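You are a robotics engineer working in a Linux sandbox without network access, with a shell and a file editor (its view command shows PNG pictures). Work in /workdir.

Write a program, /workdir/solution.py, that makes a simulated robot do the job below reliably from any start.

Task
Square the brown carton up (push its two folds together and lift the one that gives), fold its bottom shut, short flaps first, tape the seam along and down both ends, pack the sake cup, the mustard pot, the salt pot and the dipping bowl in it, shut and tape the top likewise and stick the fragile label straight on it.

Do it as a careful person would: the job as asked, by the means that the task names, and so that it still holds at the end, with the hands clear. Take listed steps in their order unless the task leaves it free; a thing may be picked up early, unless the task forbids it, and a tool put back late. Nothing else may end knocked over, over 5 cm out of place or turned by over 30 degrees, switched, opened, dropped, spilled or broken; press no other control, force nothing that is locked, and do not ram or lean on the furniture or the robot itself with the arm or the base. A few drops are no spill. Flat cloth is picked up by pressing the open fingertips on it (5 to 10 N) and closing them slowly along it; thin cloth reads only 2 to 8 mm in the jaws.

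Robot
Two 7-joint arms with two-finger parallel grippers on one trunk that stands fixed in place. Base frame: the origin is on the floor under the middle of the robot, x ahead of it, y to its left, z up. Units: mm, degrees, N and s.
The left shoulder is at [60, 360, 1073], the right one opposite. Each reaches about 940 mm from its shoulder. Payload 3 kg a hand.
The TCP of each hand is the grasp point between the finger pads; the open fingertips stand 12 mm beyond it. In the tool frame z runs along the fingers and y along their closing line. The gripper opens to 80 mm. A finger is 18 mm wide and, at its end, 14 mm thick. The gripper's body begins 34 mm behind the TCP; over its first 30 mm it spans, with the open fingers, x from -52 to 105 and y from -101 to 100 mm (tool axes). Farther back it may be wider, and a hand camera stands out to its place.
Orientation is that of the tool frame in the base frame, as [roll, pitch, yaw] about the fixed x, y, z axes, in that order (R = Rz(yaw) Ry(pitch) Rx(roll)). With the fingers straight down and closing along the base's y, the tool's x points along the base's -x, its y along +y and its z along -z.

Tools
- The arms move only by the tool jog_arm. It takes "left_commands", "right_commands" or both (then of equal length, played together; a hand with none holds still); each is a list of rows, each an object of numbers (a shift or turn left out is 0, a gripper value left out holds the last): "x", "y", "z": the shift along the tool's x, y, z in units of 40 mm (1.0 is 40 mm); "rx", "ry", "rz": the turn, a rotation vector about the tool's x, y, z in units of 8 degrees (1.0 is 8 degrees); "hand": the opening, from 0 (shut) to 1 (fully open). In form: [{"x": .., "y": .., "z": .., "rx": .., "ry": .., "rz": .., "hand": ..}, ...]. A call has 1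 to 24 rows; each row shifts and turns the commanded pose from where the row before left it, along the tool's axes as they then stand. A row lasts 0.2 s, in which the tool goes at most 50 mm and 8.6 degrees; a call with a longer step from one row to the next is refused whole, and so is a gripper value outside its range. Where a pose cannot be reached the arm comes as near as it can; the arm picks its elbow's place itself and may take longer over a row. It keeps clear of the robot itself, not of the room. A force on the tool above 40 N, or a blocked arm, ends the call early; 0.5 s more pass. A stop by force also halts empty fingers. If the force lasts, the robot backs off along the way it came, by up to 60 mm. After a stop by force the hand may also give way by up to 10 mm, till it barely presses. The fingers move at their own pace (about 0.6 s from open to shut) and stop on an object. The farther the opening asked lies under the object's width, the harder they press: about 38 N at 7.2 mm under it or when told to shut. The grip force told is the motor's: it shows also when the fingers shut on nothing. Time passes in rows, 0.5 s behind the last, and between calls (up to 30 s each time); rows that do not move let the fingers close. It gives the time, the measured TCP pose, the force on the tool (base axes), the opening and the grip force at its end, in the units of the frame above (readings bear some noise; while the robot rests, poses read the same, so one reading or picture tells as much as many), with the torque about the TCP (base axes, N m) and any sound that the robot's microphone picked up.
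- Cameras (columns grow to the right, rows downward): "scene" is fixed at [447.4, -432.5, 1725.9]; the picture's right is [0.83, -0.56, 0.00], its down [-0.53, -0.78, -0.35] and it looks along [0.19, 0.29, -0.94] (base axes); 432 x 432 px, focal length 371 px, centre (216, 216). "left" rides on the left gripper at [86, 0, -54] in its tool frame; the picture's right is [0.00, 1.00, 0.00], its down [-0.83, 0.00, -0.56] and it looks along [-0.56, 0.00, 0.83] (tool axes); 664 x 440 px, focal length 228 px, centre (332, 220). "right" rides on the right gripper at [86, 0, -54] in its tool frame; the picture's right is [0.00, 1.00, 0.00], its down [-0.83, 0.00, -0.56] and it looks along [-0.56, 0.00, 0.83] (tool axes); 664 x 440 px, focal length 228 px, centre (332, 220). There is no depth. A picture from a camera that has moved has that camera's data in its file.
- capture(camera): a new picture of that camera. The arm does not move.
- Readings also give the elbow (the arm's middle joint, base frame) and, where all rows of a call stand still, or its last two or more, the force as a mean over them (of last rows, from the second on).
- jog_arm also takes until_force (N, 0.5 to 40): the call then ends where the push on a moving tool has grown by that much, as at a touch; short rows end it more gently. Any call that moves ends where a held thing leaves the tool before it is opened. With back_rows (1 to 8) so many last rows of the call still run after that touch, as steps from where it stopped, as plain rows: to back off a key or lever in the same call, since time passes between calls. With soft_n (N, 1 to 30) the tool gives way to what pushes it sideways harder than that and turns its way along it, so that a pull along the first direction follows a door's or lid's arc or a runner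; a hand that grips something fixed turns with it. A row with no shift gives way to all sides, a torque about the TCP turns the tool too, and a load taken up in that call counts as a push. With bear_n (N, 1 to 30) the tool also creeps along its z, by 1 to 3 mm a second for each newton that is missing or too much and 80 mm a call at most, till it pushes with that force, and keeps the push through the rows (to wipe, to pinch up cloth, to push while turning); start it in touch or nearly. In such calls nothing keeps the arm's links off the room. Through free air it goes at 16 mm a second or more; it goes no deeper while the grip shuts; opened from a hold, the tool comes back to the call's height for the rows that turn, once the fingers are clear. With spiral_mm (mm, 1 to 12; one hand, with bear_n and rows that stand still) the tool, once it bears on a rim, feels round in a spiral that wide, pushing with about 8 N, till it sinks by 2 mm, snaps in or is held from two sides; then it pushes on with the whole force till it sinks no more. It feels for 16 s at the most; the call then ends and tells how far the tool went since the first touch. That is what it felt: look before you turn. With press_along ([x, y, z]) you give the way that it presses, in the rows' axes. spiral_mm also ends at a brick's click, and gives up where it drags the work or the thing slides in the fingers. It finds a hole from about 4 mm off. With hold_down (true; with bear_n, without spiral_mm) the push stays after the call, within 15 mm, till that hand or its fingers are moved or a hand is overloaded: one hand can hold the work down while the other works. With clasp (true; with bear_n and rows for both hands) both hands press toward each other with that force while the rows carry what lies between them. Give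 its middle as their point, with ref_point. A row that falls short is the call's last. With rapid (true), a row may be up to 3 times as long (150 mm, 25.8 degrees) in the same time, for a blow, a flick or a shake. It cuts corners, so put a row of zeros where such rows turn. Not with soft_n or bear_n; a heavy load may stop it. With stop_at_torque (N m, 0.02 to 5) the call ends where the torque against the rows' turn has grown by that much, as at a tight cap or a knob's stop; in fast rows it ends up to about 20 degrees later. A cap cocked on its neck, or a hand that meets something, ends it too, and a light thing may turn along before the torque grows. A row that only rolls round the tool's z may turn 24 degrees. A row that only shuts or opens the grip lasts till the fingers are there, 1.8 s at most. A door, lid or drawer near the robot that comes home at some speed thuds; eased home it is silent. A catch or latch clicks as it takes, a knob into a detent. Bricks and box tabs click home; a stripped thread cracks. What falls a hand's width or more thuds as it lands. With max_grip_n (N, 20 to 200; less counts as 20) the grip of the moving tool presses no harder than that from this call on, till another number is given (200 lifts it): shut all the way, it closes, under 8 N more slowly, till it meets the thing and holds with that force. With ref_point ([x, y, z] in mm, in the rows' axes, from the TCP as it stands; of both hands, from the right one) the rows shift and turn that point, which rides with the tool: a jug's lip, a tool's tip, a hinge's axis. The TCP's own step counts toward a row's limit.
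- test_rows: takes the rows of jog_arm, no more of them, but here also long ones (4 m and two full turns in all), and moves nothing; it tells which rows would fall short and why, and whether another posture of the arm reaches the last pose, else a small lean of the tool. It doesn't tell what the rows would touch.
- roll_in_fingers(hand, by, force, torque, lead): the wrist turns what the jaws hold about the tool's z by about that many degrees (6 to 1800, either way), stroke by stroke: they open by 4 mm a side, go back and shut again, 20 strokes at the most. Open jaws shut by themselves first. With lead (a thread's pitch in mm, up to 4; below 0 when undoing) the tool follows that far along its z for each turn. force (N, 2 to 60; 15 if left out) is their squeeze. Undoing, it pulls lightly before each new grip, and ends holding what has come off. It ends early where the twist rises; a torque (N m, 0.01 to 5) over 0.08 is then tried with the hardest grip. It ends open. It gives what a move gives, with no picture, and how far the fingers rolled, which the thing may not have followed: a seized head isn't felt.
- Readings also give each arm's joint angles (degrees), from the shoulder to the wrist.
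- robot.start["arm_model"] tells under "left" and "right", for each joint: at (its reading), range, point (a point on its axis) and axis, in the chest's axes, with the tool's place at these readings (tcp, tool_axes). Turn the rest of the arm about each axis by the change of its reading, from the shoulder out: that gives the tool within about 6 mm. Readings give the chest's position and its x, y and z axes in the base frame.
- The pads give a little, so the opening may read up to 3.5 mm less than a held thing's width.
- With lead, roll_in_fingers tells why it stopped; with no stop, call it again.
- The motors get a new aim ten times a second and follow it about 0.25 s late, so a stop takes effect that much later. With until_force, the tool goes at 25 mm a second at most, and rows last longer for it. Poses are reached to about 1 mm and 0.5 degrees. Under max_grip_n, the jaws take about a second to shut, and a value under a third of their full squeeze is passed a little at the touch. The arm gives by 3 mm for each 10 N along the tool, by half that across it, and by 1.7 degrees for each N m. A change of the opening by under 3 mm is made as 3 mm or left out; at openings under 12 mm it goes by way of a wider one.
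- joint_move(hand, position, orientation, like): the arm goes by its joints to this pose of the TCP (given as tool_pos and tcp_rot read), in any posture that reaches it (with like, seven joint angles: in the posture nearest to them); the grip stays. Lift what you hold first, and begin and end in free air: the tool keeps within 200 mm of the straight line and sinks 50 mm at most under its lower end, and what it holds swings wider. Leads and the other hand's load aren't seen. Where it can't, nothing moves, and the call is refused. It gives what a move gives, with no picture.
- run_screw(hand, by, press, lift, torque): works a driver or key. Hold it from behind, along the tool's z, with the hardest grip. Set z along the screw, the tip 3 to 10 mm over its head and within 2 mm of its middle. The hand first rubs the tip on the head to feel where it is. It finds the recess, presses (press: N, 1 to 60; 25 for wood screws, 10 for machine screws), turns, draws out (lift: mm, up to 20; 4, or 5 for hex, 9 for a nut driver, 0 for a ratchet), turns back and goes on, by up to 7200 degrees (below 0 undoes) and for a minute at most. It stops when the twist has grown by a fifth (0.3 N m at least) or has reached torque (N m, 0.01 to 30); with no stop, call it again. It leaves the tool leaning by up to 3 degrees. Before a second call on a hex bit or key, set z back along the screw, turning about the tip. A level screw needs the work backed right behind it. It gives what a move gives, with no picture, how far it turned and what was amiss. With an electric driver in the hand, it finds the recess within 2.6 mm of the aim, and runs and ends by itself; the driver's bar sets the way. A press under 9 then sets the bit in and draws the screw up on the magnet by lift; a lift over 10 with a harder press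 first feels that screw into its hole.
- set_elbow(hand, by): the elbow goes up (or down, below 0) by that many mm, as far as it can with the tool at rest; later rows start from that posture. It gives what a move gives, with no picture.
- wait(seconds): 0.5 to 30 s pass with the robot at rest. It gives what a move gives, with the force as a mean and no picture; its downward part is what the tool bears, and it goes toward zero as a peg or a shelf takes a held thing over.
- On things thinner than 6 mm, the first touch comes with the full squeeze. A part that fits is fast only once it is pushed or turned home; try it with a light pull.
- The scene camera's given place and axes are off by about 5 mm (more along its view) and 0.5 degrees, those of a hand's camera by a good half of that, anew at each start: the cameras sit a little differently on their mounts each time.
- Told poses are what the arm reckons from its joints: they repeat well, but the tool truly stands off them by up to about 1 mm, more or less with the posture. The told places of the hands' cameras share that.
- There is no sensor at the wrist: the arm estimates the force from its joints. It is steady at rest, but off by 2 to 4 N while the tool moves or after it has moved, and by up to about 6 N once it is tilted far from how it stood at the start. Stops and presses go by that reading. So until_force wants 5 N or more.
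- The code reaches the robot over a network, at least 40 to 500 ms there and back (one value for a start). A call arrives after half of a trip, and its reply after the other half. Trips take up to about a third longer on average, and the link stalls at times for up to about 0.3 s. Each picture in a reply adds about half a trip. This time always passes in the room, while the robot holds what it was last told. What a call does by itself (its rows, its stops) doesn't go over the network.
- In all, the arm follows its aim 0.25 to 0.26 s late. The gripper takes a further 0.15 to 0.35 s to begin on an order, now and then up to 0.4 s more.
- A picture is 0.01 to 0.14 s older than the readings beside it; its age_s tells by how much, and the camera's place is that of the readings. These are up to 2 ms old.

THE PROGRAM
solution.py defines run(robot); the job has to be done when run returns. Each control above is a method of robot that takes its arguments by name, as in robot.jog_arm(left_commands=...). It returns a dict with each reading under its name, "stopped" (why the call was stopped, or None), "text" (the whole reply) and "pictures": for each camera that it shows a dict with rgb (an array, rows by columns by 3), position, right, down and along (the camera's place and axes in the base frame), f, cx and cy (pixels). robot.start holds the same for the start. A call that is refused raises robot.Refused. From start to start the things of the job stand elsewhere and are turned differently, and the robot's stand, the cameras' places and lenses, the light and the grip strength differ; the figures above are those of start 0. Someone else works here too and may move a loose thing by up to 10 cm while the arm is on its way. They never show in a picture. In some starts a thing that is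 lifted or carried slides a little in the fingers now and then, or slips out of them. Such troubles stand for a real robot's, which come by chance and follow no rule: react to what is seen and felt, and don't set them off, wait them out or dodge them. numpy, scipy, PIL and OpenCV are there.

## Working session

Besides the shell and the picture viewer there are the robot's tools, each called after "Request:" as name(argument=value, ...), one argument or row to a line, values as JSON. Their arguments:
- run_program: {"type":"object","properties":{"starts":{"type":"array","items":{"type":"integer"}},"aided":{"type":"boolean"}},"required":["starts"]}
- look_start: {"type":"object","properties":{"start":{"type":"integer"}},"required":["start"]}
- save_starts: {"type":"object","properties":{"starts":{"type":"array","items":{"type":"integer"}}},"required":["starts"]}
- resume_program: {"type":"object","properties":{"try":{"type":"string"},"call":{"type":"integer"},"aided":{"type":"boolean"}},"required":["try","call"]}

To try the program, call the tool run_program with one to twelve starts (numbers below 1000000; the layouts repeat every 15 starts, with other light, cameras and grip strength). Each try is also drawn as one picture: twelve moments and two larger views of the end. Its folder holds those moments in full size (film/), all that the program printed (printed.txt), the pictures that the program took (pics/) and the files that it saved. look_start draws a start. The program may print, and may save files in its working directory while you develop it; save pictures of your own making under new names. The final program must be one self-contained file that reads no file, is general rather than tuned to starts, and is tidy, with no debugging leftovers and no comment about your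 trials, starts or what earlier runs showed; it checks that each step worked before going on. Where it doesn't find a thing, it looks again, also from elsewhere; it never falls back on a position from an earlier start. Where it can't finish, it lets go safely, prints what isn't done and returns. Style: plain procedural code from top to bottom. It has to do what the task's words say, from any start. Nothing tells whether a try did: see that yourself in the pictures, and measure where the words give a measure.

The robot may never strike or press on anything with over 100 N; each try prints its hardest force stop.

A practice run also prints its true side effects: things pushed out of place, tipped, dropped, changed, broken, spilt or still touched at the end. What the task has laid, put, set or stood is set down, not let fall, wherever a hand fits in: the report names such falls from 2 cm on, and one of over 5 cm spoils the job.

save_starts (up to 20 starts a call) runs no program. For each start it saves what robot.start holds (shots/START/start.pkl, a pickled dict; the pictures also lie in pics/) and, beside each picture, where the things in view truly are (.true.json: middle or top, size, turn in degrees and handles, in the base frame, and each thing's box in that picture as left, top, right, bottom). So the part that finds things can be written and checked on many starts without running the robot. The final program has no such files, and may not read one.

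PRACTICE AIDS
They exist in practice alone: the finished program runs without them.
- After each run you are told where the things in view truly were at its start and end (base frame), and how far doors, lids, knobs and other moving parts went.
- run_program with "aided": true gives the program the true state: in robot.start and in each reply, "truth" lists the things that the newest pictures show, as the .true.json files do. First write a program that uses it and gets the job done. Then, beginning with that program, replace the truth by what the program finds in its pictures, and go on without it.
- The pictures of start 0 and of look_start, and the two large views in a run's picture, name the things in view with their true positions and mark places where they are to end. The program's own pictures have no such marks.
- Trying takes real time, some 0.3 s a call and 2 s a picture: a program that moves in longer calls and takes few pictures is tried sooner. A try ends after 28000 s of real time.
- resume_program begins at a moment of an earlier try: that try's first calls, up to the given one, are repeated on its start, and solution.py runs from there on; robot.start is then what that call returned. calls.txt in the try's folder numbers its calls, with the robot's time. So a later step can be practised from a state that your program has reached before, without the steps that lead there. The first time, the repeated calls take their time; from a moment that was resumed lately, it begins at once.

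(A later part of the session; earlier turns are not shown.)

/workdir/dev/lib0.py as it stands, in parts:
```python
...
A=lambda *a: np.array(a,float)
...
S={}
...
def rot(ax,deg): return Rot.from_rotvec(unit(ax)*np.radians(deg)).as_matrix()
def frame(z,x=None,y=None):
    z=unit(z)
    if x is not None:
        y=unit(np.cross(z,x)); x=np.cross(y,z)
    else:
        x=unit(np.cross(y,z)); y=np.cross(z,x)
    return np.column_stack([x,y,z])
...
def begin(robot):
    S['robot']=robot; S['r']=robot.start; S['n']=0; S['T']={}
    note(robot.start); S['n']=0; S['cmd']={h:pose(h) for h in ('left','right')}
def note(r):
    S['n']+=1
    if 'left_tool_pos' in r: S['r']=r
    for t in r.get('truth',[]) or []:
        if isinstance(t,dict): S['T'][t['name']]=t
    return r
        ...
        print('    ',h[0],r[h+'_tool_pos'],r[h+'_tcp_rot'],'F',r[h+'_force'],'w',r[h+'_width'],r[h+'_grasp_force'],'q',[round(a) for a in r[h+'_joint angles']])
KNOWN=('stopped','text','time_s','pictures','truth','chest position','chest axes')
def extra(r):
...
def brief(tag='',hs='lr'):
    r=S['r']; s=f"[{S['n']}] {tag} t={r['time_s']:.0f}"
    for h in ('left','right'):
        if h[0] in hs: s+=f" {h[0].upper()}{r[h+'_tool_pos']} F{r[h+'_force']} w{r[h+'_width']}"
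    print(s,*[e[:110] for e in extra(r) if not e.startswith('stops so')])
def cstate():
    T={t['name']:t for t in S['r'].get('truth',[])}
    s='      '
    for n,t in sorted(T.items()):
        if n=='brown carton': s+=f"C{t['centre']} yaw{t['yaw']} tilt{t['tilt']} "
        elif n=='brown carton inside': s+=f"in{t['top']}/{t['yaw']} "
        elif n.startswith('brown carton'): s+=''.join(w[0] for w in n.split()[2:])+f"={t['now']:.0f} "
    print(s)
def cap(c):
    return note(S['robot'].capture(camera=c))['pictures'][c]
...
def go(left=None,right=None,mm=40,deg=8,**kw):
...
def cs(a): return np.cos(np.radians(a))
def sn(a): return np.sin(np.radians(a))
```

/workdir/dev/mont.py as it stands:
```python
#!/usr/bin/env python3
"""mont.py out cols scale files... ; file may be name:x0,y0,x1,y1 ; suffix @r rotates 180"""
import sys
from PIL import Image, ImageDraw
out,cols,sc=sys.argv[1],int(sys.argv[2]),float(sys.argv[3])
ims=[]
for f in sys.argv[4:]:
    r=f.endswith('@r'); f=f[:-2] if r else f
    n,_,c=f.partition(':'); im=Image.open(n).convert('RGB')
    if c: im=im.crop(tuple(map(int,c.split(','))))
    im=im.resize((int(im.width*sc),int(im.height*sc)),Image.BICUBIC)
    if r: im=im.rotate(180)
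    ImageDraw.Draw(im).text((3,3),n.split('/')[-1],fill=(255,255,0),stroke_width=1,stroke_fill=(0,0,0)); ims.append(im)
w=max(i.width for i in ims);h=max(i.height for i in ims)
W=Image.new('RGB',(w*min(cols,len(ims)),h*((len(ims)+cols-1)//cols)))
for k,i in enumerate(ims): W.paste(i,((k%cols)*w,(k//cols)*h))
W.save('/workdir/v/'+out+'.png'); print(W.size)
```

```bash
cd /workdir/dev && cat > e2.py <<'EOF'
def run(robot):
    begin(robot)
    t=S['T']['brown carton']; c=A(*t['centre']); c[2]=740
    u=rot(Z,t['yaw'])@X; v=np.cross(Z,u)
    RL=frame(-Z,x=-u); RR=frame(-Z,x=u)
    pl=c-u*(105+18)+Z*12.5; piv=c+u*105
    pr=piv+u*(150+18)+Z*12.5
    go(left=(pl+Z*40,RL,50),right=(pr+Z*40,RR,50))
    go(left=(pl,RL),right=(pr,RR),mm=20); brief('down')
    def P(al,be,pre):
        th=al+be; e=9+3.5*sn(th/2)
        return (piv+210*(-cs(al)*u+sn(al)*Z)+Z*12.5-u*(e-pre*.75),RL),(piv+150*(cs(be)*u+(sn(be)-sn(2))*Z)+Z*12.5+u*(e-pre*.25),RR)
    l,r=P(0,2,17); go(left=l,right=r,mm=3); brief('push'); cap('scene'); cstate()
    for al,be,pre in [(5,2,17),(12,2,15),(18,4,10),(22,12,5),(27,22,3),(35,35,2),(45,45,1),(52,52,1),(60,60,1),(52,52,1),(45,45,0),(35,35,0),(25,25,0),(10,10,0)]:
        l,r=P(al,be,pre); go(left=l,right=r,mm=5); brief(f'{al} {be}'); cstate()
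    cap('scene'); cstate()
    note(robot.wait(seconds=10)); cstate()
EOF
./mk lib0.py e2.py
```

```text
built
```

Request:
run_program(
  starts=[13],
  aided=true,
)

```text
start 13: the program ran to its end; ended at 48 s after 20 calls; force stops 0; side effects: pk carton is still touched; pk carton right is still touched; pk carton back is still touched; picture: runs/006_start13/film.png
truly, at the start (base frame, mm): brown carton middle [731.0, -73.0, 742.0], turned -93.0 degrees; sake cup middle [625.0, 235.0, 760.0], turned 134.0 degrees; brown carton inside top [686.0, -71.0, 818.0], turned -93.0 degrees; mustard pot middle [718.0, 243.0, 761.0], turned -49.0 degrees; salt pot middle [894.0, 91.0, 759.0], turned -24.0 degrees; dipping bowl middle [649.0, 121.0, 757.0], turned 172.0 degrees; fragile label middle [862.0, 282.0, 815.0], turned -81.0 degrees; brown carton back bottom flap middle [634.0, -218.0, 751.0], turned to 0.0 degrees (shut 90.0, open 0.0); brown carton front bottom flap middle [642.0, -68.0, 742.0], turned to 0.0 degrees (shut 90.0, open 0.0); brown carton left bottom flap middle [648.0, -39.0, 748.0], turned to 0.0 degrees (shut 90.0, open 0.0); brown carton back wall middle [723.0, -223.0, 751.0], turned to 178.0 degrees (shut 90.0, open 0.0); brown carton left wall middle [733.0, -43.0, 748.0], turned to 2.0 degrees (shut 90.0, open 0.0); brown carton back top flap middle [811.0, -228.0, 751.0], turned to 0.0 degrees (shut 90.0, open 0.0); label feeder middle [887.0, 286.0, 777.0], turned -81.0 degrees; brown carton left top flap middle [817.0, -48.0, 748.0], turned to 0.0 degrees (shut 90.0, open 0.0); brown carton front top flap middle [820.0, -78.0, 742.0], turned to 0.0 degrees (shut 90.0, open 0.0)
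truly, at the end (base frame, mm): brown carton middle [731.0, -73.0, 761.0], turned -93.0 degrees; sake cup middle [625.0, 235.0, 760.0], turned 134.0 degrees; brown carton inside top [685.0, -85.0, 836.0], turned -93.0 degrees; mustard pot middle [718.0, 243.0, 761.0], turned -49.0 degrees; salt pot middle [894.0, 91.0, 759.0], turned -24.0 degrees; dipping bowl middle [649.0, 121.0, 757.0], turned 172.0 degrees; fragile label middle [862.0, 282.0, 815.0], turned -81.0 degrees; brown carton left wall middle [732.0, -44.0, 796.0], turned to 19.9 degrees (shut 90.0, open 0.0); brown carton right wall middle [722.0, -251.0, 754.0], turned to 19.9 degrees (shut 90.0, open 0.0); brown carton back wall middle [723.0, -222.0, 789.0], turned to 160.1 degrees (shut 90.0, open 0.0); brown carton left top flap middle [817.0, -49.0, 796.0], turned to 0.0 degrees (shut 90.0, open 0.0); brown carton left bottom flap middle [647.0, -40.0, 796.0], turned to 0.0 degrees (shut 90.0, open 0.0); brown carton right top flap middle [806.0, -255.0, 754.0], turned to -0.0 degrees (shut 90.0, open 0.0); brown carton right bottom flap middle [637.0, -247.0, 754.0], turned to -0.0 degrees (shut 90.0, open 0.0); brown carton back top flap middle [812.0, -227.0, 789.0], turned to 0.0 degrees (shut 90.0, open 0.0); brown carton back bottom flap middle [634.0, -217.0, 789.0], turned to 0.0 degrees (shut 90.0, open 0.0)
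truly, parts that move: brown carton back bottom flap turns from 90 (shut) to 0 (open) degrees: 0 at the start, 0 to 0 on the way, 0 at the end; brown carton front bottom flap turns from 90 (shut) to 0 (open) degrees: 0 at the start, 0 to 0 on the way, 0 at the end; brown carton left bottom flap turns from 90 (shut) to 0 (open) degrees: 0 at the start, 0 to 0 on the way, 0 at the end; brown carton back wall turns from 90 (shut) to 0 (open) degrees: 178 at the start, 57.3 to 178 on the way, 160.1 at the end; brown carton left wall turns from 90 (shut) to 0 (open) degrees: 2 at the start, 2 to 122.7 on the way, 19.9 at the end; brown carton back top flap turns from 90 (shut) to 0 (open) degrees: 0 at the start, 0 to 0 on the way, 0 at the end; brown carton left top flap turns from 90 (shut) to 0 (open) degrees: 0 at the start, 0 to 0 on the way, 0 at the end; brown carton front top flap turns from 90 (shut) to 0 (open) degrees: 0 at the start, 0 to 0 on the way, 0 at the end
 -83.0, 788.0] yaw-93.0 tilt26 bbf=0 btf=0 bw=132 fbf=0 ftf=0 in[684.0, -115.0, 857.0]/-93.0 lbf=0 ltf=0 lw=48 
[10] 35 35 t=19 L[735.5, 5.5, 873.2] F[0.5, 3.4, 1.2] w50.0 R[718.7, -310.9, 833.1] F[0.8, -4.5, 1.3] w50.0
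      C[730.0, -90.0, 801.0] yaw-93.0 tilt35 bbf=0 btf=0 bw=110 fbf=0 ftf=0 in[683.0, -131.0, 864.0]/-93.0 lbf=0 ltf=0 lw=70 
[11] 45 45 t=21 L[733.5, -18.4, 901.5] F[0.7, 2.0, -0.3] w50.0 R[719.6, -294.7, 853.4] F[0.5, -2.5, -0.3] w50.0
      C[729.0, -102.0, 815.0] yaw-93.0 tilt45 bbf=0 btf=0 bw=90 fbf=0 ftf=0 in[681.0, -154.0, 870.0]/-93.0 lbf=0 ltf=0 lw=90 
[12] 52 52 t=23 L[733.8, -36.1, 919.3] F[1.0, 5.0, 0.5] w50.0 R[721.1, -283.2, 867.2] F[0.5, -8.1, 2.8] w50.0
      C[729.0, -110.0, 824.0] yaw-93.0 tilt52 bbf=0 btf=0 bw=76 fbf=0 ftf=0 in[682.0, -168.0, 871.0]/-93.0 lbf=0 ltf=0 lw=104 
[13] 60 60 t=25 L[734.7, -57.9, 941.6] F[-0.2, 11.9, 8.9] w50.0 R[722.0, -270.2, 883.3] F[-4.9, -16.6, 9.3] w50.0
      C[730.0, -124.0, 834.0] yaw-94.0 tilt62 bbf=0 btf=0 bw=57 fbf=0 ftf=0 in[681.0, -188.0, 869.0]/-94.0 lbf=0 ltf=0 lw=123 
[14] 52 52 t=27 L[734.5, -36.0, 921.0] F[1.0, 5.4, 3.9] w50.0 R[721.2, -282.1, 867.6] F[0.3, -4.8, 2.1] w50.0
      C[730.0, -109.0, 825.0] yaw-93.0 tilt53 bbf=0 btf=0 bw=76 fbf=0 ftf=0 in[682.0, -167.0, 871.0]/-93.0 lbf=0 ltf=0 lw=104 
[15] 45 45 t=29 L[734.6, -17.3, 903.1] F[-0.5, 2.8, 2.8] w50.0 R[719.5, -294.7, 853.2] F[-0.6, -2.5, 1.8] w50.0
      C[730.0, -100.0, 816.0] yaw-93.0 tilt46 bbf=0 btf=0 bw=91 fbf=0 ftf=0 in[682.0, -152.0, 870.0]/-93.0 lbf=0 ltf=0 lw=89 
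[16] 35 35 t=31 L[735.9, 6.1, 875.0] F[-2.1, 4.4, 2.1] w50.0 R[718.8, -310.3, 833.4] F[-1.1, -3.6, 2.3] w50.0
      C[730.0, -88.0, 802.0] yaw-93.0 tilt35 bbf=0 btf=0 bw=111 fbf=0 ftf=0 in[683.0, -130.0, 865.0]/-93.0 lbf=0 ltf=0 lw=69 
[17] 25 25 t=34 L[736.7, 23.5, 842.2] F[-0.6, 5.2, 1.2] w50.0 R[718.3, -323.7, 811.1] F[0.5, -4.3, 2.0] w50.0
      C[731.0, -80.0, 786.0] yaw-93.0 tilt25 bbf=0 btf=0 bw=131 fbf=0 ftf=0 in[684.0, -110.0, 855.0]/-93.0 lbf=0 ltf=0 lw=49 
[18] 10 10 t=37 L[737.0, 38.8, 789.4] F[0.7, 4.0, 0.2] w50.0 R[717.4, -334.4, 773.8] F[1.0, -3.6, 1.2] w50.0
      C[731.0, -73.0, 761.0] yaw-93.0 tilt11 bbf=0 btf=0 bw=160 fbf=0 ftf=0 in[686.0, -85.0, 837.0]/-93.0 lbf=0 ltf=0 lw=20 
      C[731.0, -73.0, 761.0] yaw-93.0 tilt11 bbf=0 btf=0 bw=160 fbf=0 ftf=0 in[686.0, -85.0, 837.0]/-93.0 lbf=0 ltf=0 lw=20 
      C[731.0, -73.0, 761.0] yaw-93.0 tilt11 bbf=0 btf=0 bw=160 fbf=0 ftf=0 in[685.0, -85.0, 836.0]/-93.0 lbf=0 ltf=0 lw=20 rbf=-0
```

```bash
cd /workdir/runs/006_start13; head -16 printed.txt | cut -c1-220
```

```text
[2] down t=6 L[737.2, 49.8, 752.9] F[-1.2, 1.1, 0.3] w50.0 R[717.1, -345.2, 752.6] F[-0.3, -2.5, 0.8] w50.0
[3] push t=8 L[738.9, 36.8, 752.6] F[0.9, 17.1, 2.1] w50.0 R[717.5, -340.4, 752.7] F[-1.1, -18.4, 1.2] w50.0
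      C[732.0, -77.0, 742.0] yaw-93.0 tilt0 bbf=0 btf=0 bw=178 fbf=0 ftf=0 in[687.0, -74.0, 819.0]/-93.0 lbf=0 ltf=0 lw=2 
[5] 5 2 t=10 L[738.3, 36.1, 768.9] F[0.2, 15.1, 0.9] w50.0 R[717.4, -340.8, 752.4] F[-1.0, -19.2, 0.4] w50.0
      C[731.0, -77.0, 753.0] yaw-93.0 tilt3 bbf=0 btf=0 bw=178 fbf=0 ftf=0 in[687.0, -78.0, 830.0]/-93.0 lbf=0 ltf=0 lw=2 
[6] 12 2 t=12 L[738.6, 34.6, 796.1] F[1.4, 16.4, 0.6] w50.0 R[717.4, -341.0, 752.6] F[-0.8, -18.0, 0.5] w50.0
      C[732.0, -78.0, 772.0] yaw-93.0 tilt7 bbf=0 btf=0 bw=178 fbf=0 ftf=0 in[686.0, -85.0, 848.0]/-93.0 lbf=0 ltf=0 lw=2 
[7] 18 4 t=13 L[738.2, 32.0, 817.4] F[1.2, 14.8, 2.2] w50.0 R[717.4, -341.4, 756.5] F[-0.4, -16.7, -1.9] w50.0
      C[731.0, -80.0, 787.0] yaw-93.0 tilt9 bbf=0 btf=0 bw=178 fbf=0 ftf=0 in[686.0, -90.0, 863.0]/-93.0 lbf=0 ltf=0 lw=2 
[8] 22 12 t=15 L[736.7, 26.0, 831.2] F[0.8, 7.2, 0.0] w50.0 R[717.2, -335.5, 777.5] F[-0.4, -7.7, -0.5] w50.0
      C[730.0, -80.0, 780.0] yaw-93.0 tilt21 bbf=0 btf=0 bw=147 fbf=0 ftf=0 in[684.0, -105.0, 851.0]/-93.0 lbf=0 ltf=0 lw=33 
[9] 27 22 t=17 L[736.6, 19.3, 847.8] F[0.2, 3.7, 0.5] w50.0 R[717.6, -327.5, 803.3] F[0.6, -4.5, 0.0] w50.0
      C[730.0, -83.0, 788.0] yaw-93.0 tilt26 bbf=0 btf=0 bw=132 fbf=0 ftf=0 in[684.0, -115.0, 857.0]/-93.0 lbf=0 ltf=0 lw=48 
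[10] 35 35 t=19 L[735.5, 5.5, 873.2] F[0.5, 3.4, 1.2] w50.0 R[718.7, -310.9, 833.1] F[0.8, -4.5, 1.3] w50.0
      C[730.0, -90.0, 801.0] yaw-93.0 tilt35 bbf=0 btf=0 bw=110 fbf=0 ftf=0 in[683.0, -131.0, 864.0]/-93.0 lbf=0 ltf=0 lw=70 
[11] 45 45 t=21 L[733.5, -18.4, 901.5] F[0.7, 2.0, -0.3] w50.0 R[719.6, -294.7, 853.4] F[0.5, -2.5, -0.3] w50.0
```

View /workdir/runs/006_start13/film.png

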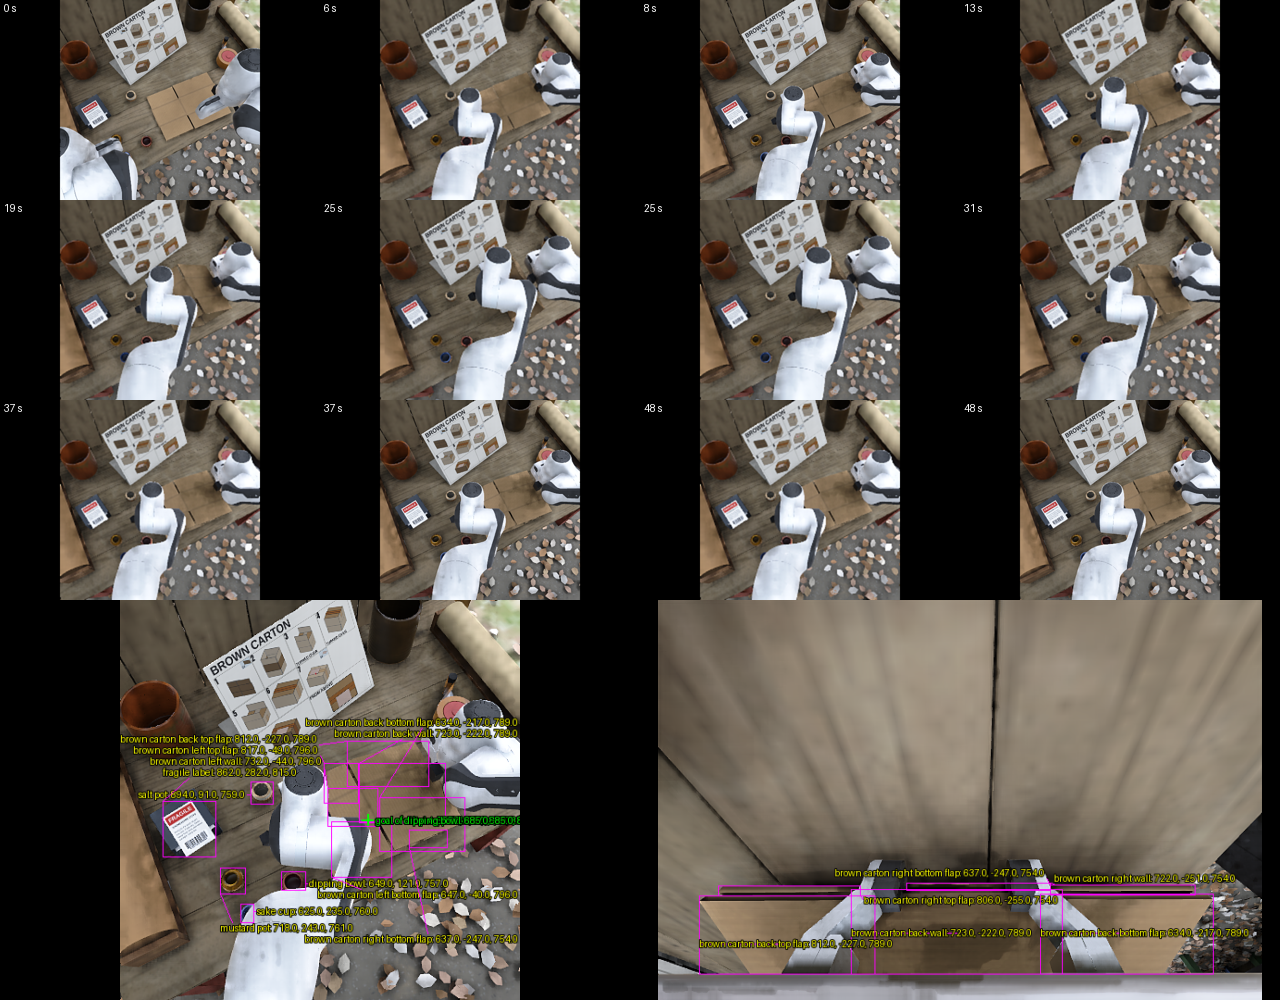

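```bash
cd /workdir/dev && cat > e2.py <<'EOF'
def run(robot):
    begin(robot)
    t=S['T']['brown carton']; c=A(*t['centre']); c[2]=740
    u=rot(Z,t['yaw'])@X; v=np.cross(Z,u)
    RL=frame(-Z,x=-u); RR=frame(-Z,x=u)
    pl=c-u*(105+18)+Z*12.5; piv=c+u*105
    pr=piv+u*(150+18)+Z*12.5
    go(left=(pl+Z*40,RL,50),right=(pr+Z*40,RR,50))
    go(left=(pl,RL),right=(pr,RR),mm=20); brief('down')
    def P(al,be,pre,tl=0,tr=0,sh=0):
        th=al+be; bis=u*cs((be-al)/2)+Z*sn((be-al)/2); e=3.5*sn(th/2)
        RL=frame(-Z*cs(tl)+u*sn(tl),x=-u); RR=frame(-Z*cs(tr)-u*sn(tr),x=u)
        a=piv+u*sh+Z*3.5+210*(-cs(al)*u+sn(al)*Z)-bis*(e-pre*.75); b=piv+u*sh+Z*3.5+150*(cs(be)*u+sn(be)*Z)+bis*(e-pre*.25)
        return (a-RL@A(-9,0,9),RL),(b-RR@A(-9,0,4),RR)
    l,r=P(0,2,22); go(left=l,right=r,mm=3); brief('push'); cap('scene'); cstate()
    for a in [(5,2,22),(12,2,20),(18,4,14),(22,12,6),(27,22,3),(35,35,2,15,5),(45,45,1,25,10,20),(45,55,1,30,10,40),(35,55,1,30,0,60),(15,75,1,30,0,80),(5,85,1,30,0,80)]:
        l,r=P(*a); go(left=l,right=r,mm=6,deg=3); brief(f'{a}'); cstate()
    go(right=(r[0]+u*15,r[1]),mm=2); brief(); cstate()
    go(right=(r[0]+u*40,r[1]),mm=2); brief(); cstate()
    go(right=(r[0]+u*80,r[1]),mm=4); brief(); cstate()
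    go(left=(l[0]-u*30,l[1]),right=(r[0]+u*150,r[1]),mm=8); brief(); cstate()
    cap('scene'); cstate()
    note(robot.wait(seconds=10)); cstate()
EOF
./mk lib0.py e2.py
```

```text
built
```

Request:
run_program(
  starts=[13],
  aided=true,
)

```text
start 13: the program ran to its end; ended at 51 s after 21 calls; force stops 0; side effects: none; picture: runs/007_start13/film.png
truly, at the start (base frame, mm): brown carton middle [731.0, -73.0, 742.0], turned -93.0 degrees; sake cup middle [625.0, 235.0, 760.0], turned 134.0 degrees; brown carton inside top [686.0, -71.0, 818.0], turned -93.0 degrees; mustard pot middle [718.0, 243.0, 761.0], turned -49.0 degrees; salt pot middle [894.0, 91.0, 759.0], turned -24.0 degrees; dipping bowl middle [649.0, 121.0, 757.0], turned 172.0 degrees; fragile label middle [862.0, 282.0, 815.0], turned -81.0 degrees; brown carton back bottom flap middle [634.0, -218.0, 751.0], turned to 0.0 degrees (shut 90.0, open 0.0); brown carton front bottom flap middle [642.0, -68.0, 742.0], turned to 0.0 degrees (shut 90.0, open 0.0); brown carton left bottom flap middle [648.0, -39.0, 748.0], turned to 0.0 degrees (shut 90.0, open 0.0); brown carton back wall middle [723.0, -223.0, 751.0], turned to 178.0 degrees (shut 90.0, open 0.0); brown carton left wall middle [733.0, -43.0, 748.0], turned to 2.0 degrees (shut 90.0, open 0.0); brown carton back top flap middle [811.0, -228.0, 751.0], turned to 0.0 degrees (shut 90.0, open 0.0); label feeder middle [887.0, 286.0, 777.0], turned -81.0 degrees; brown carton left top flap middle [817.0, -48.0, 748.0], turned to 0.0 degrees (shut 90.0, open 0.0); brown carton front top flap middle [820.0, -78.0, 742.0], turned to 0.0 degrees (shut 90.0, open 0.0)
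truly, at the end (base frame, mm): brown carton middle [726.0, -151.0, 742.0], turned -93.0 degrees; sake cup middle [625.0, 235.0, 760.0], turned 134.0 degrees; brown carton inside top [681.0, -149.0, 818.0], turned -93.0 degrees; mustard pot middle [718.0, 243.0, 761.0], turned -49.0 degrees; salt pot middle [894.0, 91.0, 759.0], turned -24.0 degrees; dipping bowl middle [649.0, 121.0, 757.0], turned 172.0 degrees; fragile label middle [862.0, 282.0, 815.0], turned -81.0 degrees; brown carton left wall middle [728.0, -101.0, 794.0], turned to 41.1 degrees (shut 90.0, open 0.0); brown carton left top flap middle [813.0, -105.0, 794.0], turned to -0.0 degrees (shut 90.0, open 0.0); brown carton left bottom flap middle [643.0, -97.0, 794.0], turned to -0.0 degrees (shut 90.0, open 0.0); brown carton right wall middle [718.0, -314.0, 792.0], turned to 41.1 degrees (shut 90.0, open 0.0); brown carton front top flap middle [814.0, -155.0, 742.0], turned to 0.1 degrees (shut 90.0, open 0.0); brown carton front bottom flap middle [637.0, -147.0, 742.0], turned to 0.1 degrees (shut 90.0, open 0.0); brown carton back wall middle [720.0, -264.0, 844.0], turned to 138.9 degrees (shut 90.0, open 0.0); brown carton right top flap middle [803.0, -318.0, 791.0], turned to 0.0 degrees (shut 90.0, open 0.0); brown carton right bottom flap middle [633.0, -309.0, 791.0], turned to -0.0 degrees (shut 90.0, open 0.0)
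truly, parts that move: brown carton back bottom flap turns from 90 (shut) to 0 (open) degrees: 0 at the start, 0 to 0 on the way, 0 at the end; brown carton front bottom flap turns from 90 (shut) to 0 (open) degrees: 0 at the start, 0 to 0.1 on the way, 0.1 at the end; brown carton left bottom flap turns from 90 (shut) to 0 (open) degrees: 0 at the start, 0 to 0 on the way, -0 at the end; brown carton back wall turns from 90 (shut) to 0 (open) degrees: 178 at the start, 79.9 to 178 on the way, 138.9 at the end; brown carton left wall turns from 90 (shut) to 0 (open) degrees: 2 at the start, 2 to 100.1 on the way, 41.1 at the end; brown carton back top flap turns from 90 (shut) to 0 (open) degrees: 0 at the start, 0 to 0 on the way, 0 at the end; brown carton left top flap turns from 90 (shut) to 0 (open) degrees: 0 at the start, 0 to 0 on the way, -0 at the end; brown carton front top flap turns from 90 (shut) to 0 (open) degrees: 0 at the start, 0 to 0.1 on the way, 0.1 at the end
1, 25, 10, 20) t=21 L[733.0, -35.3, 896.9] F[-0.1, 1.8, -2.2] w50.0 R[718.1, -315.6, 852.7] F[0.2, -2.2, -0.6] w50.0
      C[726.0, -122.0, 815.0] yaw-93.0 tilt45 bbf=-0 btf=-0 bw=90 fbf=-0 ftf=0 in[679.0, -174.0, 870.0]/-93.0 lbf=-0 ltf=-0 lw=90 
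[12] (45, 55, 1, 30, 10, 40) t=22 L[732.0, -54.3, 896.5] F[-0.2, 0.7, -2.0] w50.0 R[718.4, -316.1, 869.9] F[-0.1, -1.5, -1.0] w50.0
      C[726.0, -142.0, 816.0] yaw-93.0 tilt45 bbf=-0 btf=-0 bw=80 fbf=-0 ftf=0 in[679.0, -194.0, 870.0]/-93.0 lbf=-0 ltf=-0 lw=100 
[13] (35, 55, 1, 30, 0, 60) t=24 L[732.5, -51.3, 867.9] F[0.3, 0.9, -3.5] w50.0 R[717.5, -334.9, 871.3] F[-0.9, -2.4, -0.4] w50.0
      C[725.0, -151.0, 801.0] yaw-93.0 tilt35 bbf=-0 btf=-0 bw=90 fbf=-0 ftf=0 in[679.0, -192.0, 865.0]/-93.0 lbf=-0 ltf=-0 lw=90 
[14] (15, 75, 1, 30, 0, 80) t=27 L[733.1, -41.8, 800.3] F[0.1, -0.6, -2.4] w50.0 R[719.3, -307.1, 894.0] F[-0.6, -1.3, -0.3] w50.0
      C[725.0, -158.0, 770.0] yaw-93.0 tilt14 bbf=-0 btf=-0 bw=90 fbf=-0 ftf=0 in[680.0, -174.0, 844.0]/-93.0 lbf=-0 ltf=-0 lw=90 
[15] (5, 85, 1, 30, 0, 80) t=29 L[733.6, -34.9, 764.8] F[-0.5, 0.9, -2.9] w50.0 R[720.3, -281.9, 898.7] F[-1.1, -3.9, 1.7] w50.0
      C[725.0, -167.0, 756.0] yaw-93.0 tilt0 bbf=-0 btf=-0 bw=88 fbf=-0 ftf=0 in[680.0, -165.0, 833.0]/-93.0 lbf=-0 ltf=-0 lw=92 
[16]  t=31 L[733.4, -35.4, 765.2] F[-0.6, -1.3, -1.7] w50.0 R[719.3, -296.5, 899.2] F[-1.2, -1.9, 1.7] w50.0
      C[725.0, -155.0, 750.0] yaw-93.0 tilt5 bbf=0 btf=0 bw=104 fbf=-0 ftf=-0 in[681.0, -146.0, 827.0]/-93.0 lbf=-0 ltf=-0 lw=76 
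[17]  t=35 L[733.4, -35.3, 765.1] F[-0.6, -1.0, -1.4] w50.0 R[718.0, -321.6, 899.6] F[-0.4, -1.5, 0.2] w50.0
      C[726.0, -152.0, 747.0] yaw-93.0 tilt3 bbf=0 btf=0 bw=114 fbf=-0 ftf=-0 in[681.0, -146.0, 824.0]/-93.0 lbf=-0 ltf=-0 lw=66 
[18]  t=38 L[733.4, -35.3, 765.1] F[-0.9, -1.5, -1.7] w50.0 R[716.2, -360.6, 899.3] F[0.5, -0.3, 0.4] w50.0
      C[726.0, -151.0, 742.0] yaw-93.0 tilt0 bbf=0 btf=0 bw=139 fbf=0 ftf=0 in[681.0, -149.0, 818.0]/-93.0 lbf=-0 ltf=-0 lw=41 
[19]  t=40 L[735.4, -4.3, 764.7] F[1.1, -1.2, -3.3] w50.0 R[712.6, -430.4, 898.8] F[-0.4, -2.3, 0.1] w50.0
      C[726.0, -151.0, 742.0] yaw-93.0 tilt0 bbf=0 btf=0 bw=139 fbf=0 ftf=0 in[681.0, -149.0, 818.0]/-93.0 lbf=-0 ltf=-0 lw=41 
      C[726.0, -151.0, 742.0] yaw-93.0 tilt0 bbf=0 btf=0 bw=139 fbf=0 ftf=0 in[681.0, -149.0, 818.0]/-93.0 lbf=-0 ltf=-0 lw=41 
      C[726.0, -151.0, 742.0] yaw-93.0 tilt0 btf=0 bw=139 fbf=0 ftf=0 in[681.0, -149.0, 818.0]/-93.0 lbf=-0 ltf=-0 lw=41 rbf=-0
```

```bash
cd /workdir/runs/007_start13; head -20 printed.txt | cut -c1-220
```

```text
[2] down t=6 L[737.2, 49.8, 752.9] F[-1.2, 1.1, 0.3] w50.0 R[717.1, -345.2, 752.6] F[-0.3, -2.5, 0.8] w50.0
[3] push t=8 L[739.2, 35.5, 752.5] F[0.1, 21.4, 3.1] w50.0 R[717.3, -341.6, 752.9] F[-0.9, -21.3, 0.4] w50.0
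      C[731.0, -78.0, 742.0] yaw-93.0 tilt0 bbf=0 btf=0 bw=178 fbf=0 ftf=0 in[686.0, -76.0, 818.0]/-93.0 lbf=0 ltf=0 lw=2 
[5] (5, 2, 22) t=10 L[738.8, 34.8, 768.9] F[-0.1, 19.0, 1.6] w50.0 R[717.2, -342.0, 752.4] F[-1.2, -22.0, -0.3] w50.0
      C[730.0, -78.0, 753.0] yaw-93.0 tilt3 bbf=0 btf=0 bw=178 fbf=0 ftf=0 in[686.0, -79.0, 829.0]/-93.0 lbf=0 ltf=0 lw=2 
[6] (12, 2, 20) t=12 L[739.1, 33.1, 794.1] F[1.0, 19.8, 1.6] w50.0 R[716.7, -343.0, 752.6] F[-1.4, -22.2, -1.5] w50.0
      C[731.0, -80.0, 771.0] yaw-93.0 tilt7 bbf=0 btf=0 bw=178 fbf=0 ftf=0 in[686.0, -86.0, 847.0]/-93.0 lbf=0 ltf=0 lw=2 
[7] (18, 4, 14) t=13 L[738.7, 30.0, 816.1] F[2.2, 17.0, 2.5] w50.0 R[717.1, -343.4, 756.5] F[-1.1, -19.1, -2.7] w50.0
      C[730.0, -81.0, 784.0] yaw-93.0 tilt10 bbf=0 btf=0 bw=176 fbf=0 ftf=0 in[685.0, -92.0, 860.0]/-93.0 lbf=0 ltf=0 lw=4 
[8] (22, 12, 6) t=14 L[736.9, 25.1, 830.7] F[0.1, 7.4, 0.9] w50.0 R[717.4, -336.3, 778.1] F[0.3, -8.5, -0.7] w50.0
      C[729.0, -81.0, 779.0] yaw-93.0 tilt21 bbf=-0 btf=-0 bw=147 fbf=-0 ftf=0 in[683.0, -106.0, 851.0]/-93.0 lbf=-0 ltf=-0 lw=33 
[9] (27, 22, 3) t=16 L[736.4, 19.0, 847.6] F[0.1, 3.1, 0.5] w50.0 R[718.3, -328.9, 803.3] F[-0.8, -4.7, -0.9] w50.0
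      C[729.0, -84.0, 788.0] yaw-93.0 tilt26 bbf=-0 btf=-0 bw=132 fbf=-0 ftf=0 in[683.0, -115.0, 857.0]/-93.0 lbf=-0 ltf=-0 lw=48 
[10] (35, 35, 2, 15, 5) t=18 L[735.8, 6.5, 871.4] F[0.6, 1.7, -0.2] w50.0 R[718.8, -312.4, 832.2] F[-0.2, -4.4, 0.3] w50.0
      C[729.0, -91.0, 801.0] yaw-93.0 tilt35 bbf=-0 btf=-0 bw=110 fbf=-0 ftf=0 in[682.0, -132.0, 864.0]/-93.0 lbf=-0 ltf=-0 lw=70 
[11] (45, 45, 1, 25, 10, 20) t=21 L[733.0, -35.3, 896.9] F[-0.1, 1.8, -2.2] w50.0 R[718.1, -315.6, 852.7] F[0.2, -2.2, -0.6] w50.0
      C[726.0, -122.0, 815.0] yaw-93.0 tilt45 bbf=-0 btf=-0 bw=90 fbf=-0 ftf=0 in[679.0, -174.0, 870.0]/-93.0 lbf=-0 ltf=-0 lw=90 
[12] (45, 55, 1, 30, 10, 40) t=22 L[732.0, -54.3, 896.5] F[-0.2, 0.7, -2.0] w50.0 R[718.4, -316.1, 869.9] F[-0.1, -1.5, -1.0] w50.0
      C[726.0, -142.0, 816.0] yaw-93.0 tilt45 bbf=-0 btf=-0 bw=80 fbf=-0 ftf=0 in[679.0, -194.0, 870.0]/-93.0 lbf=-0 ltf=-0 lw=100 
[13] (35, 55, 1, 30, 0, 60) t=24 L[732.5, -51.3, 867.9] F[0.3, 0.9, -3.5] w50.0 R[717.5, -334.9, 871.3] F[-0.9, -2.4, -0.4] w50.0
```

```bash
cd /workdir/dev && cat > vis.py <<'EOF'
import numpy as np, cv2, json
from PIL import Image
def load(p):
    p=p[:-4] if p.endswith('.png') else p
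    d=json.load(open(p+'.json'))
    for k in ('position','right','down','along'): d[k]=np.array(d[k],float)
    d['rgb']=np.array(Image.open(p+'.png').convert('RGB')); return d
def proj(c,P):
    d=np.asarray(P,float)-c['position']; z=d@c['along']
    return np.stack([c['cx']+c['f']*(d@c['right'])/z,c['cy']+c['f']*(d@c['down'])/z],-1)
def ray(c,u,v):
    d=c['along']+c['right']*(u-c['cx'])/c['f']+c['down']*(v-c['cy'])/c['f']; return d/np.linalg.norm(d)
def onz(c,u,v,z):
    d=ray(c,u,v); return c['position']+d*(z-c['position'][2])/d[2]
def rect(c,o,a,b,ar,br,s,grid=20):
    """columns along a, rows along -b"""
    aa=np.arange(ar[0],ar[1],1/s); bb=np.arange(br[1],br[0],-1/s)
    P=np.asarray(o,float)+aa[None,:,None]*a+bb[:,None,None]*b
    uv=(proj(c,P)-.5).astype(np.float32)
    uv[(P-c['position'])@c['along']<1]=-1
    im=cv2.remap(c['rgb'],uv[...,0],uv[...,1],cv2.INTER_CUBIC)
    if grid:
        ov=im.copy()
        for t in range(int(np.ceil(ar[0]/grid))*grid,int(ar[1]),grid):
            x=int((t-ar[0])*s); cv2.line(ov,(x,0),(x,im.shape[0]),(0,255,255),1)
        for t in range(int(np.ceil(br[0]/grid))*grid,int(br[1]),grid):
            y=int((br[1]-t)*s); cv2.line(ov,(0,y),(im.shape[1],y),(0,255,255),1)
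        im=cv2.addWeighted(im,.75,ov,.25,0)
        for t in range(int(np.ceil(ar[0]/grid))*grid,int(ar[1]),grid):
            cv2.putText(im,str(t),(int((t-ar[0])*s)+1,10),0,.35,(255,255,0),1)
        for t in range(int(np.ceil(br[0]/grid))*grid,int(br[1]),grid):
            cv2.putText(im,str(t),(0,int((br[1]-t)*s)-1),0,.35,(255,255,0),1)
    return im
def save(im,n='a'): Image.fromarray(im).save(f'/workdir/v/{n}.png')
def tri(obs):
    M=np.zeros((3,3));b=np.zeros(3)
    for c,u,v in obs:
        d=ray(c,u,v); Q=np.eye(3)-np.outer(d,d); M+=Q; b+=Q@c['position']
    return np.linalg.solve(M,b)
EOF
python3 -c "
from vis import *
a=np.radians(10); f=np.array([np.cos(a),np.sin(a),0]); l=np.array([-f[1],f[0],0])
ims=[rect(load(f'../runs/002_start4/pics/{n}_right'),[774,-391,z],f,l,(-165,175),(-70,75),3.2) for n,z in (('013',794),('018',794),('020',784))]
save(np.vstack(ims))"
```

```text
(no output)
```

View /workdir/v/a.png

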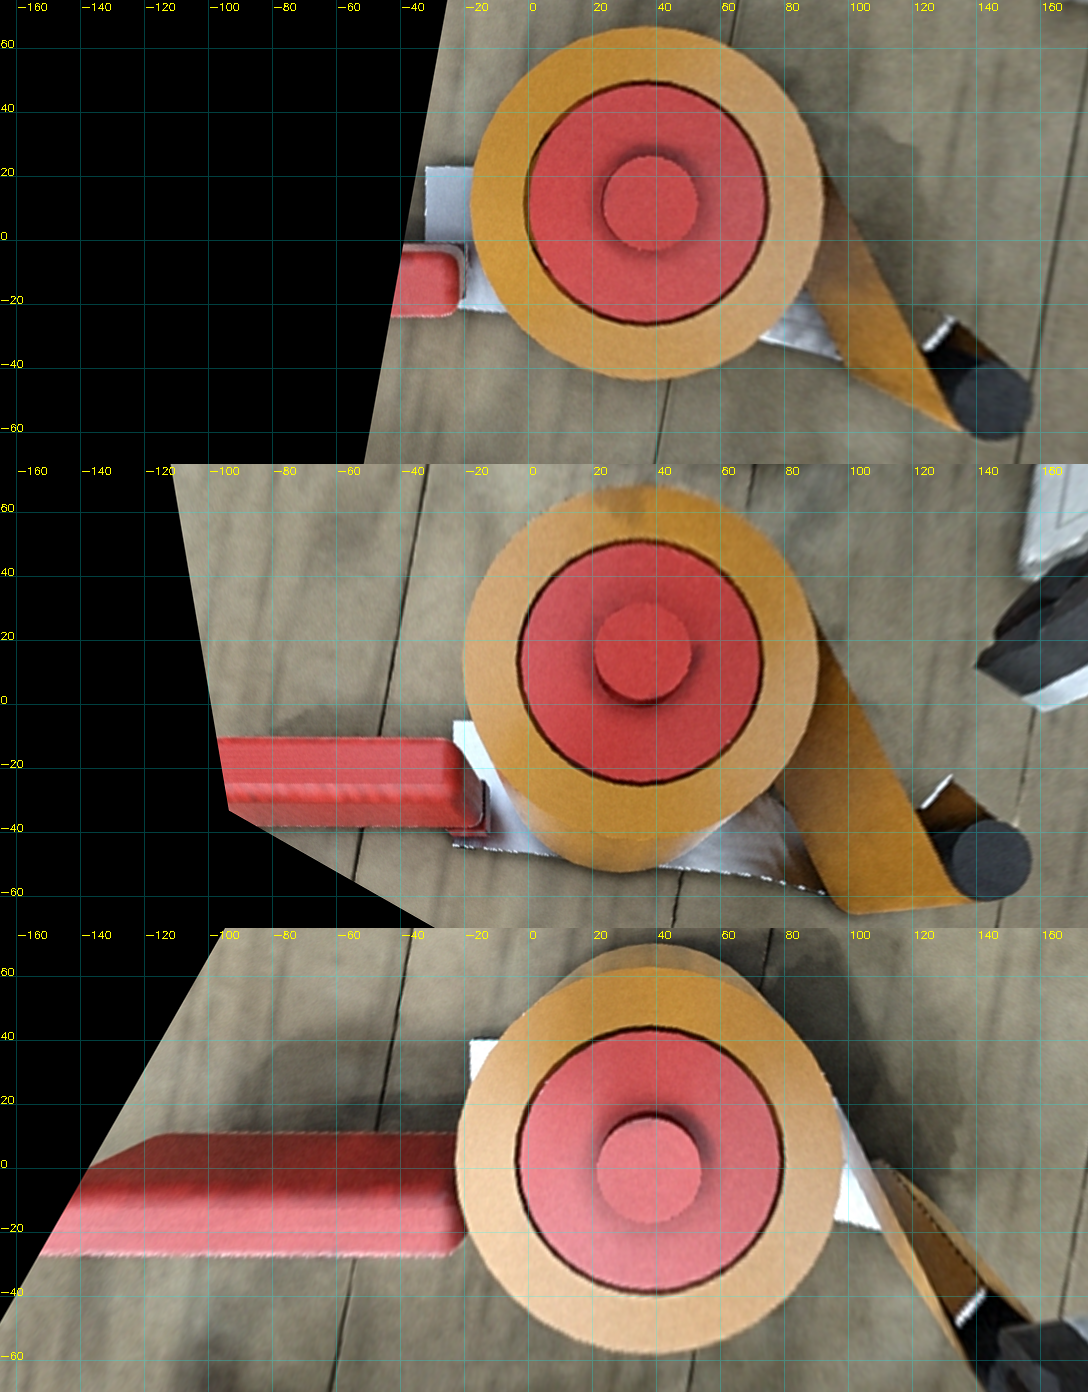

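```bash
cd /workdir/dev && python3 -c "
from vis import *
a=np.radians(10); f=np.array([np.cos(a),np.sin(a),0]); l=np.array([-f[1],f[0],0])
ims=[rect(load(f'../runs/002_start4/pics/{n}_right'),[774,-391,z],f,l,(-60,175),(-70,40),3.2) for n,z in (('013',742),('018',742),('020',742))]
save(np.vstack(ims))"; cd ../runs/003_start4/pics;  ../../../dev/mont.py b 2 5 002_right.png:0,0,110,110@r 013_right.png:90,200,260,330@r
```

```text
(1700, 650)
```

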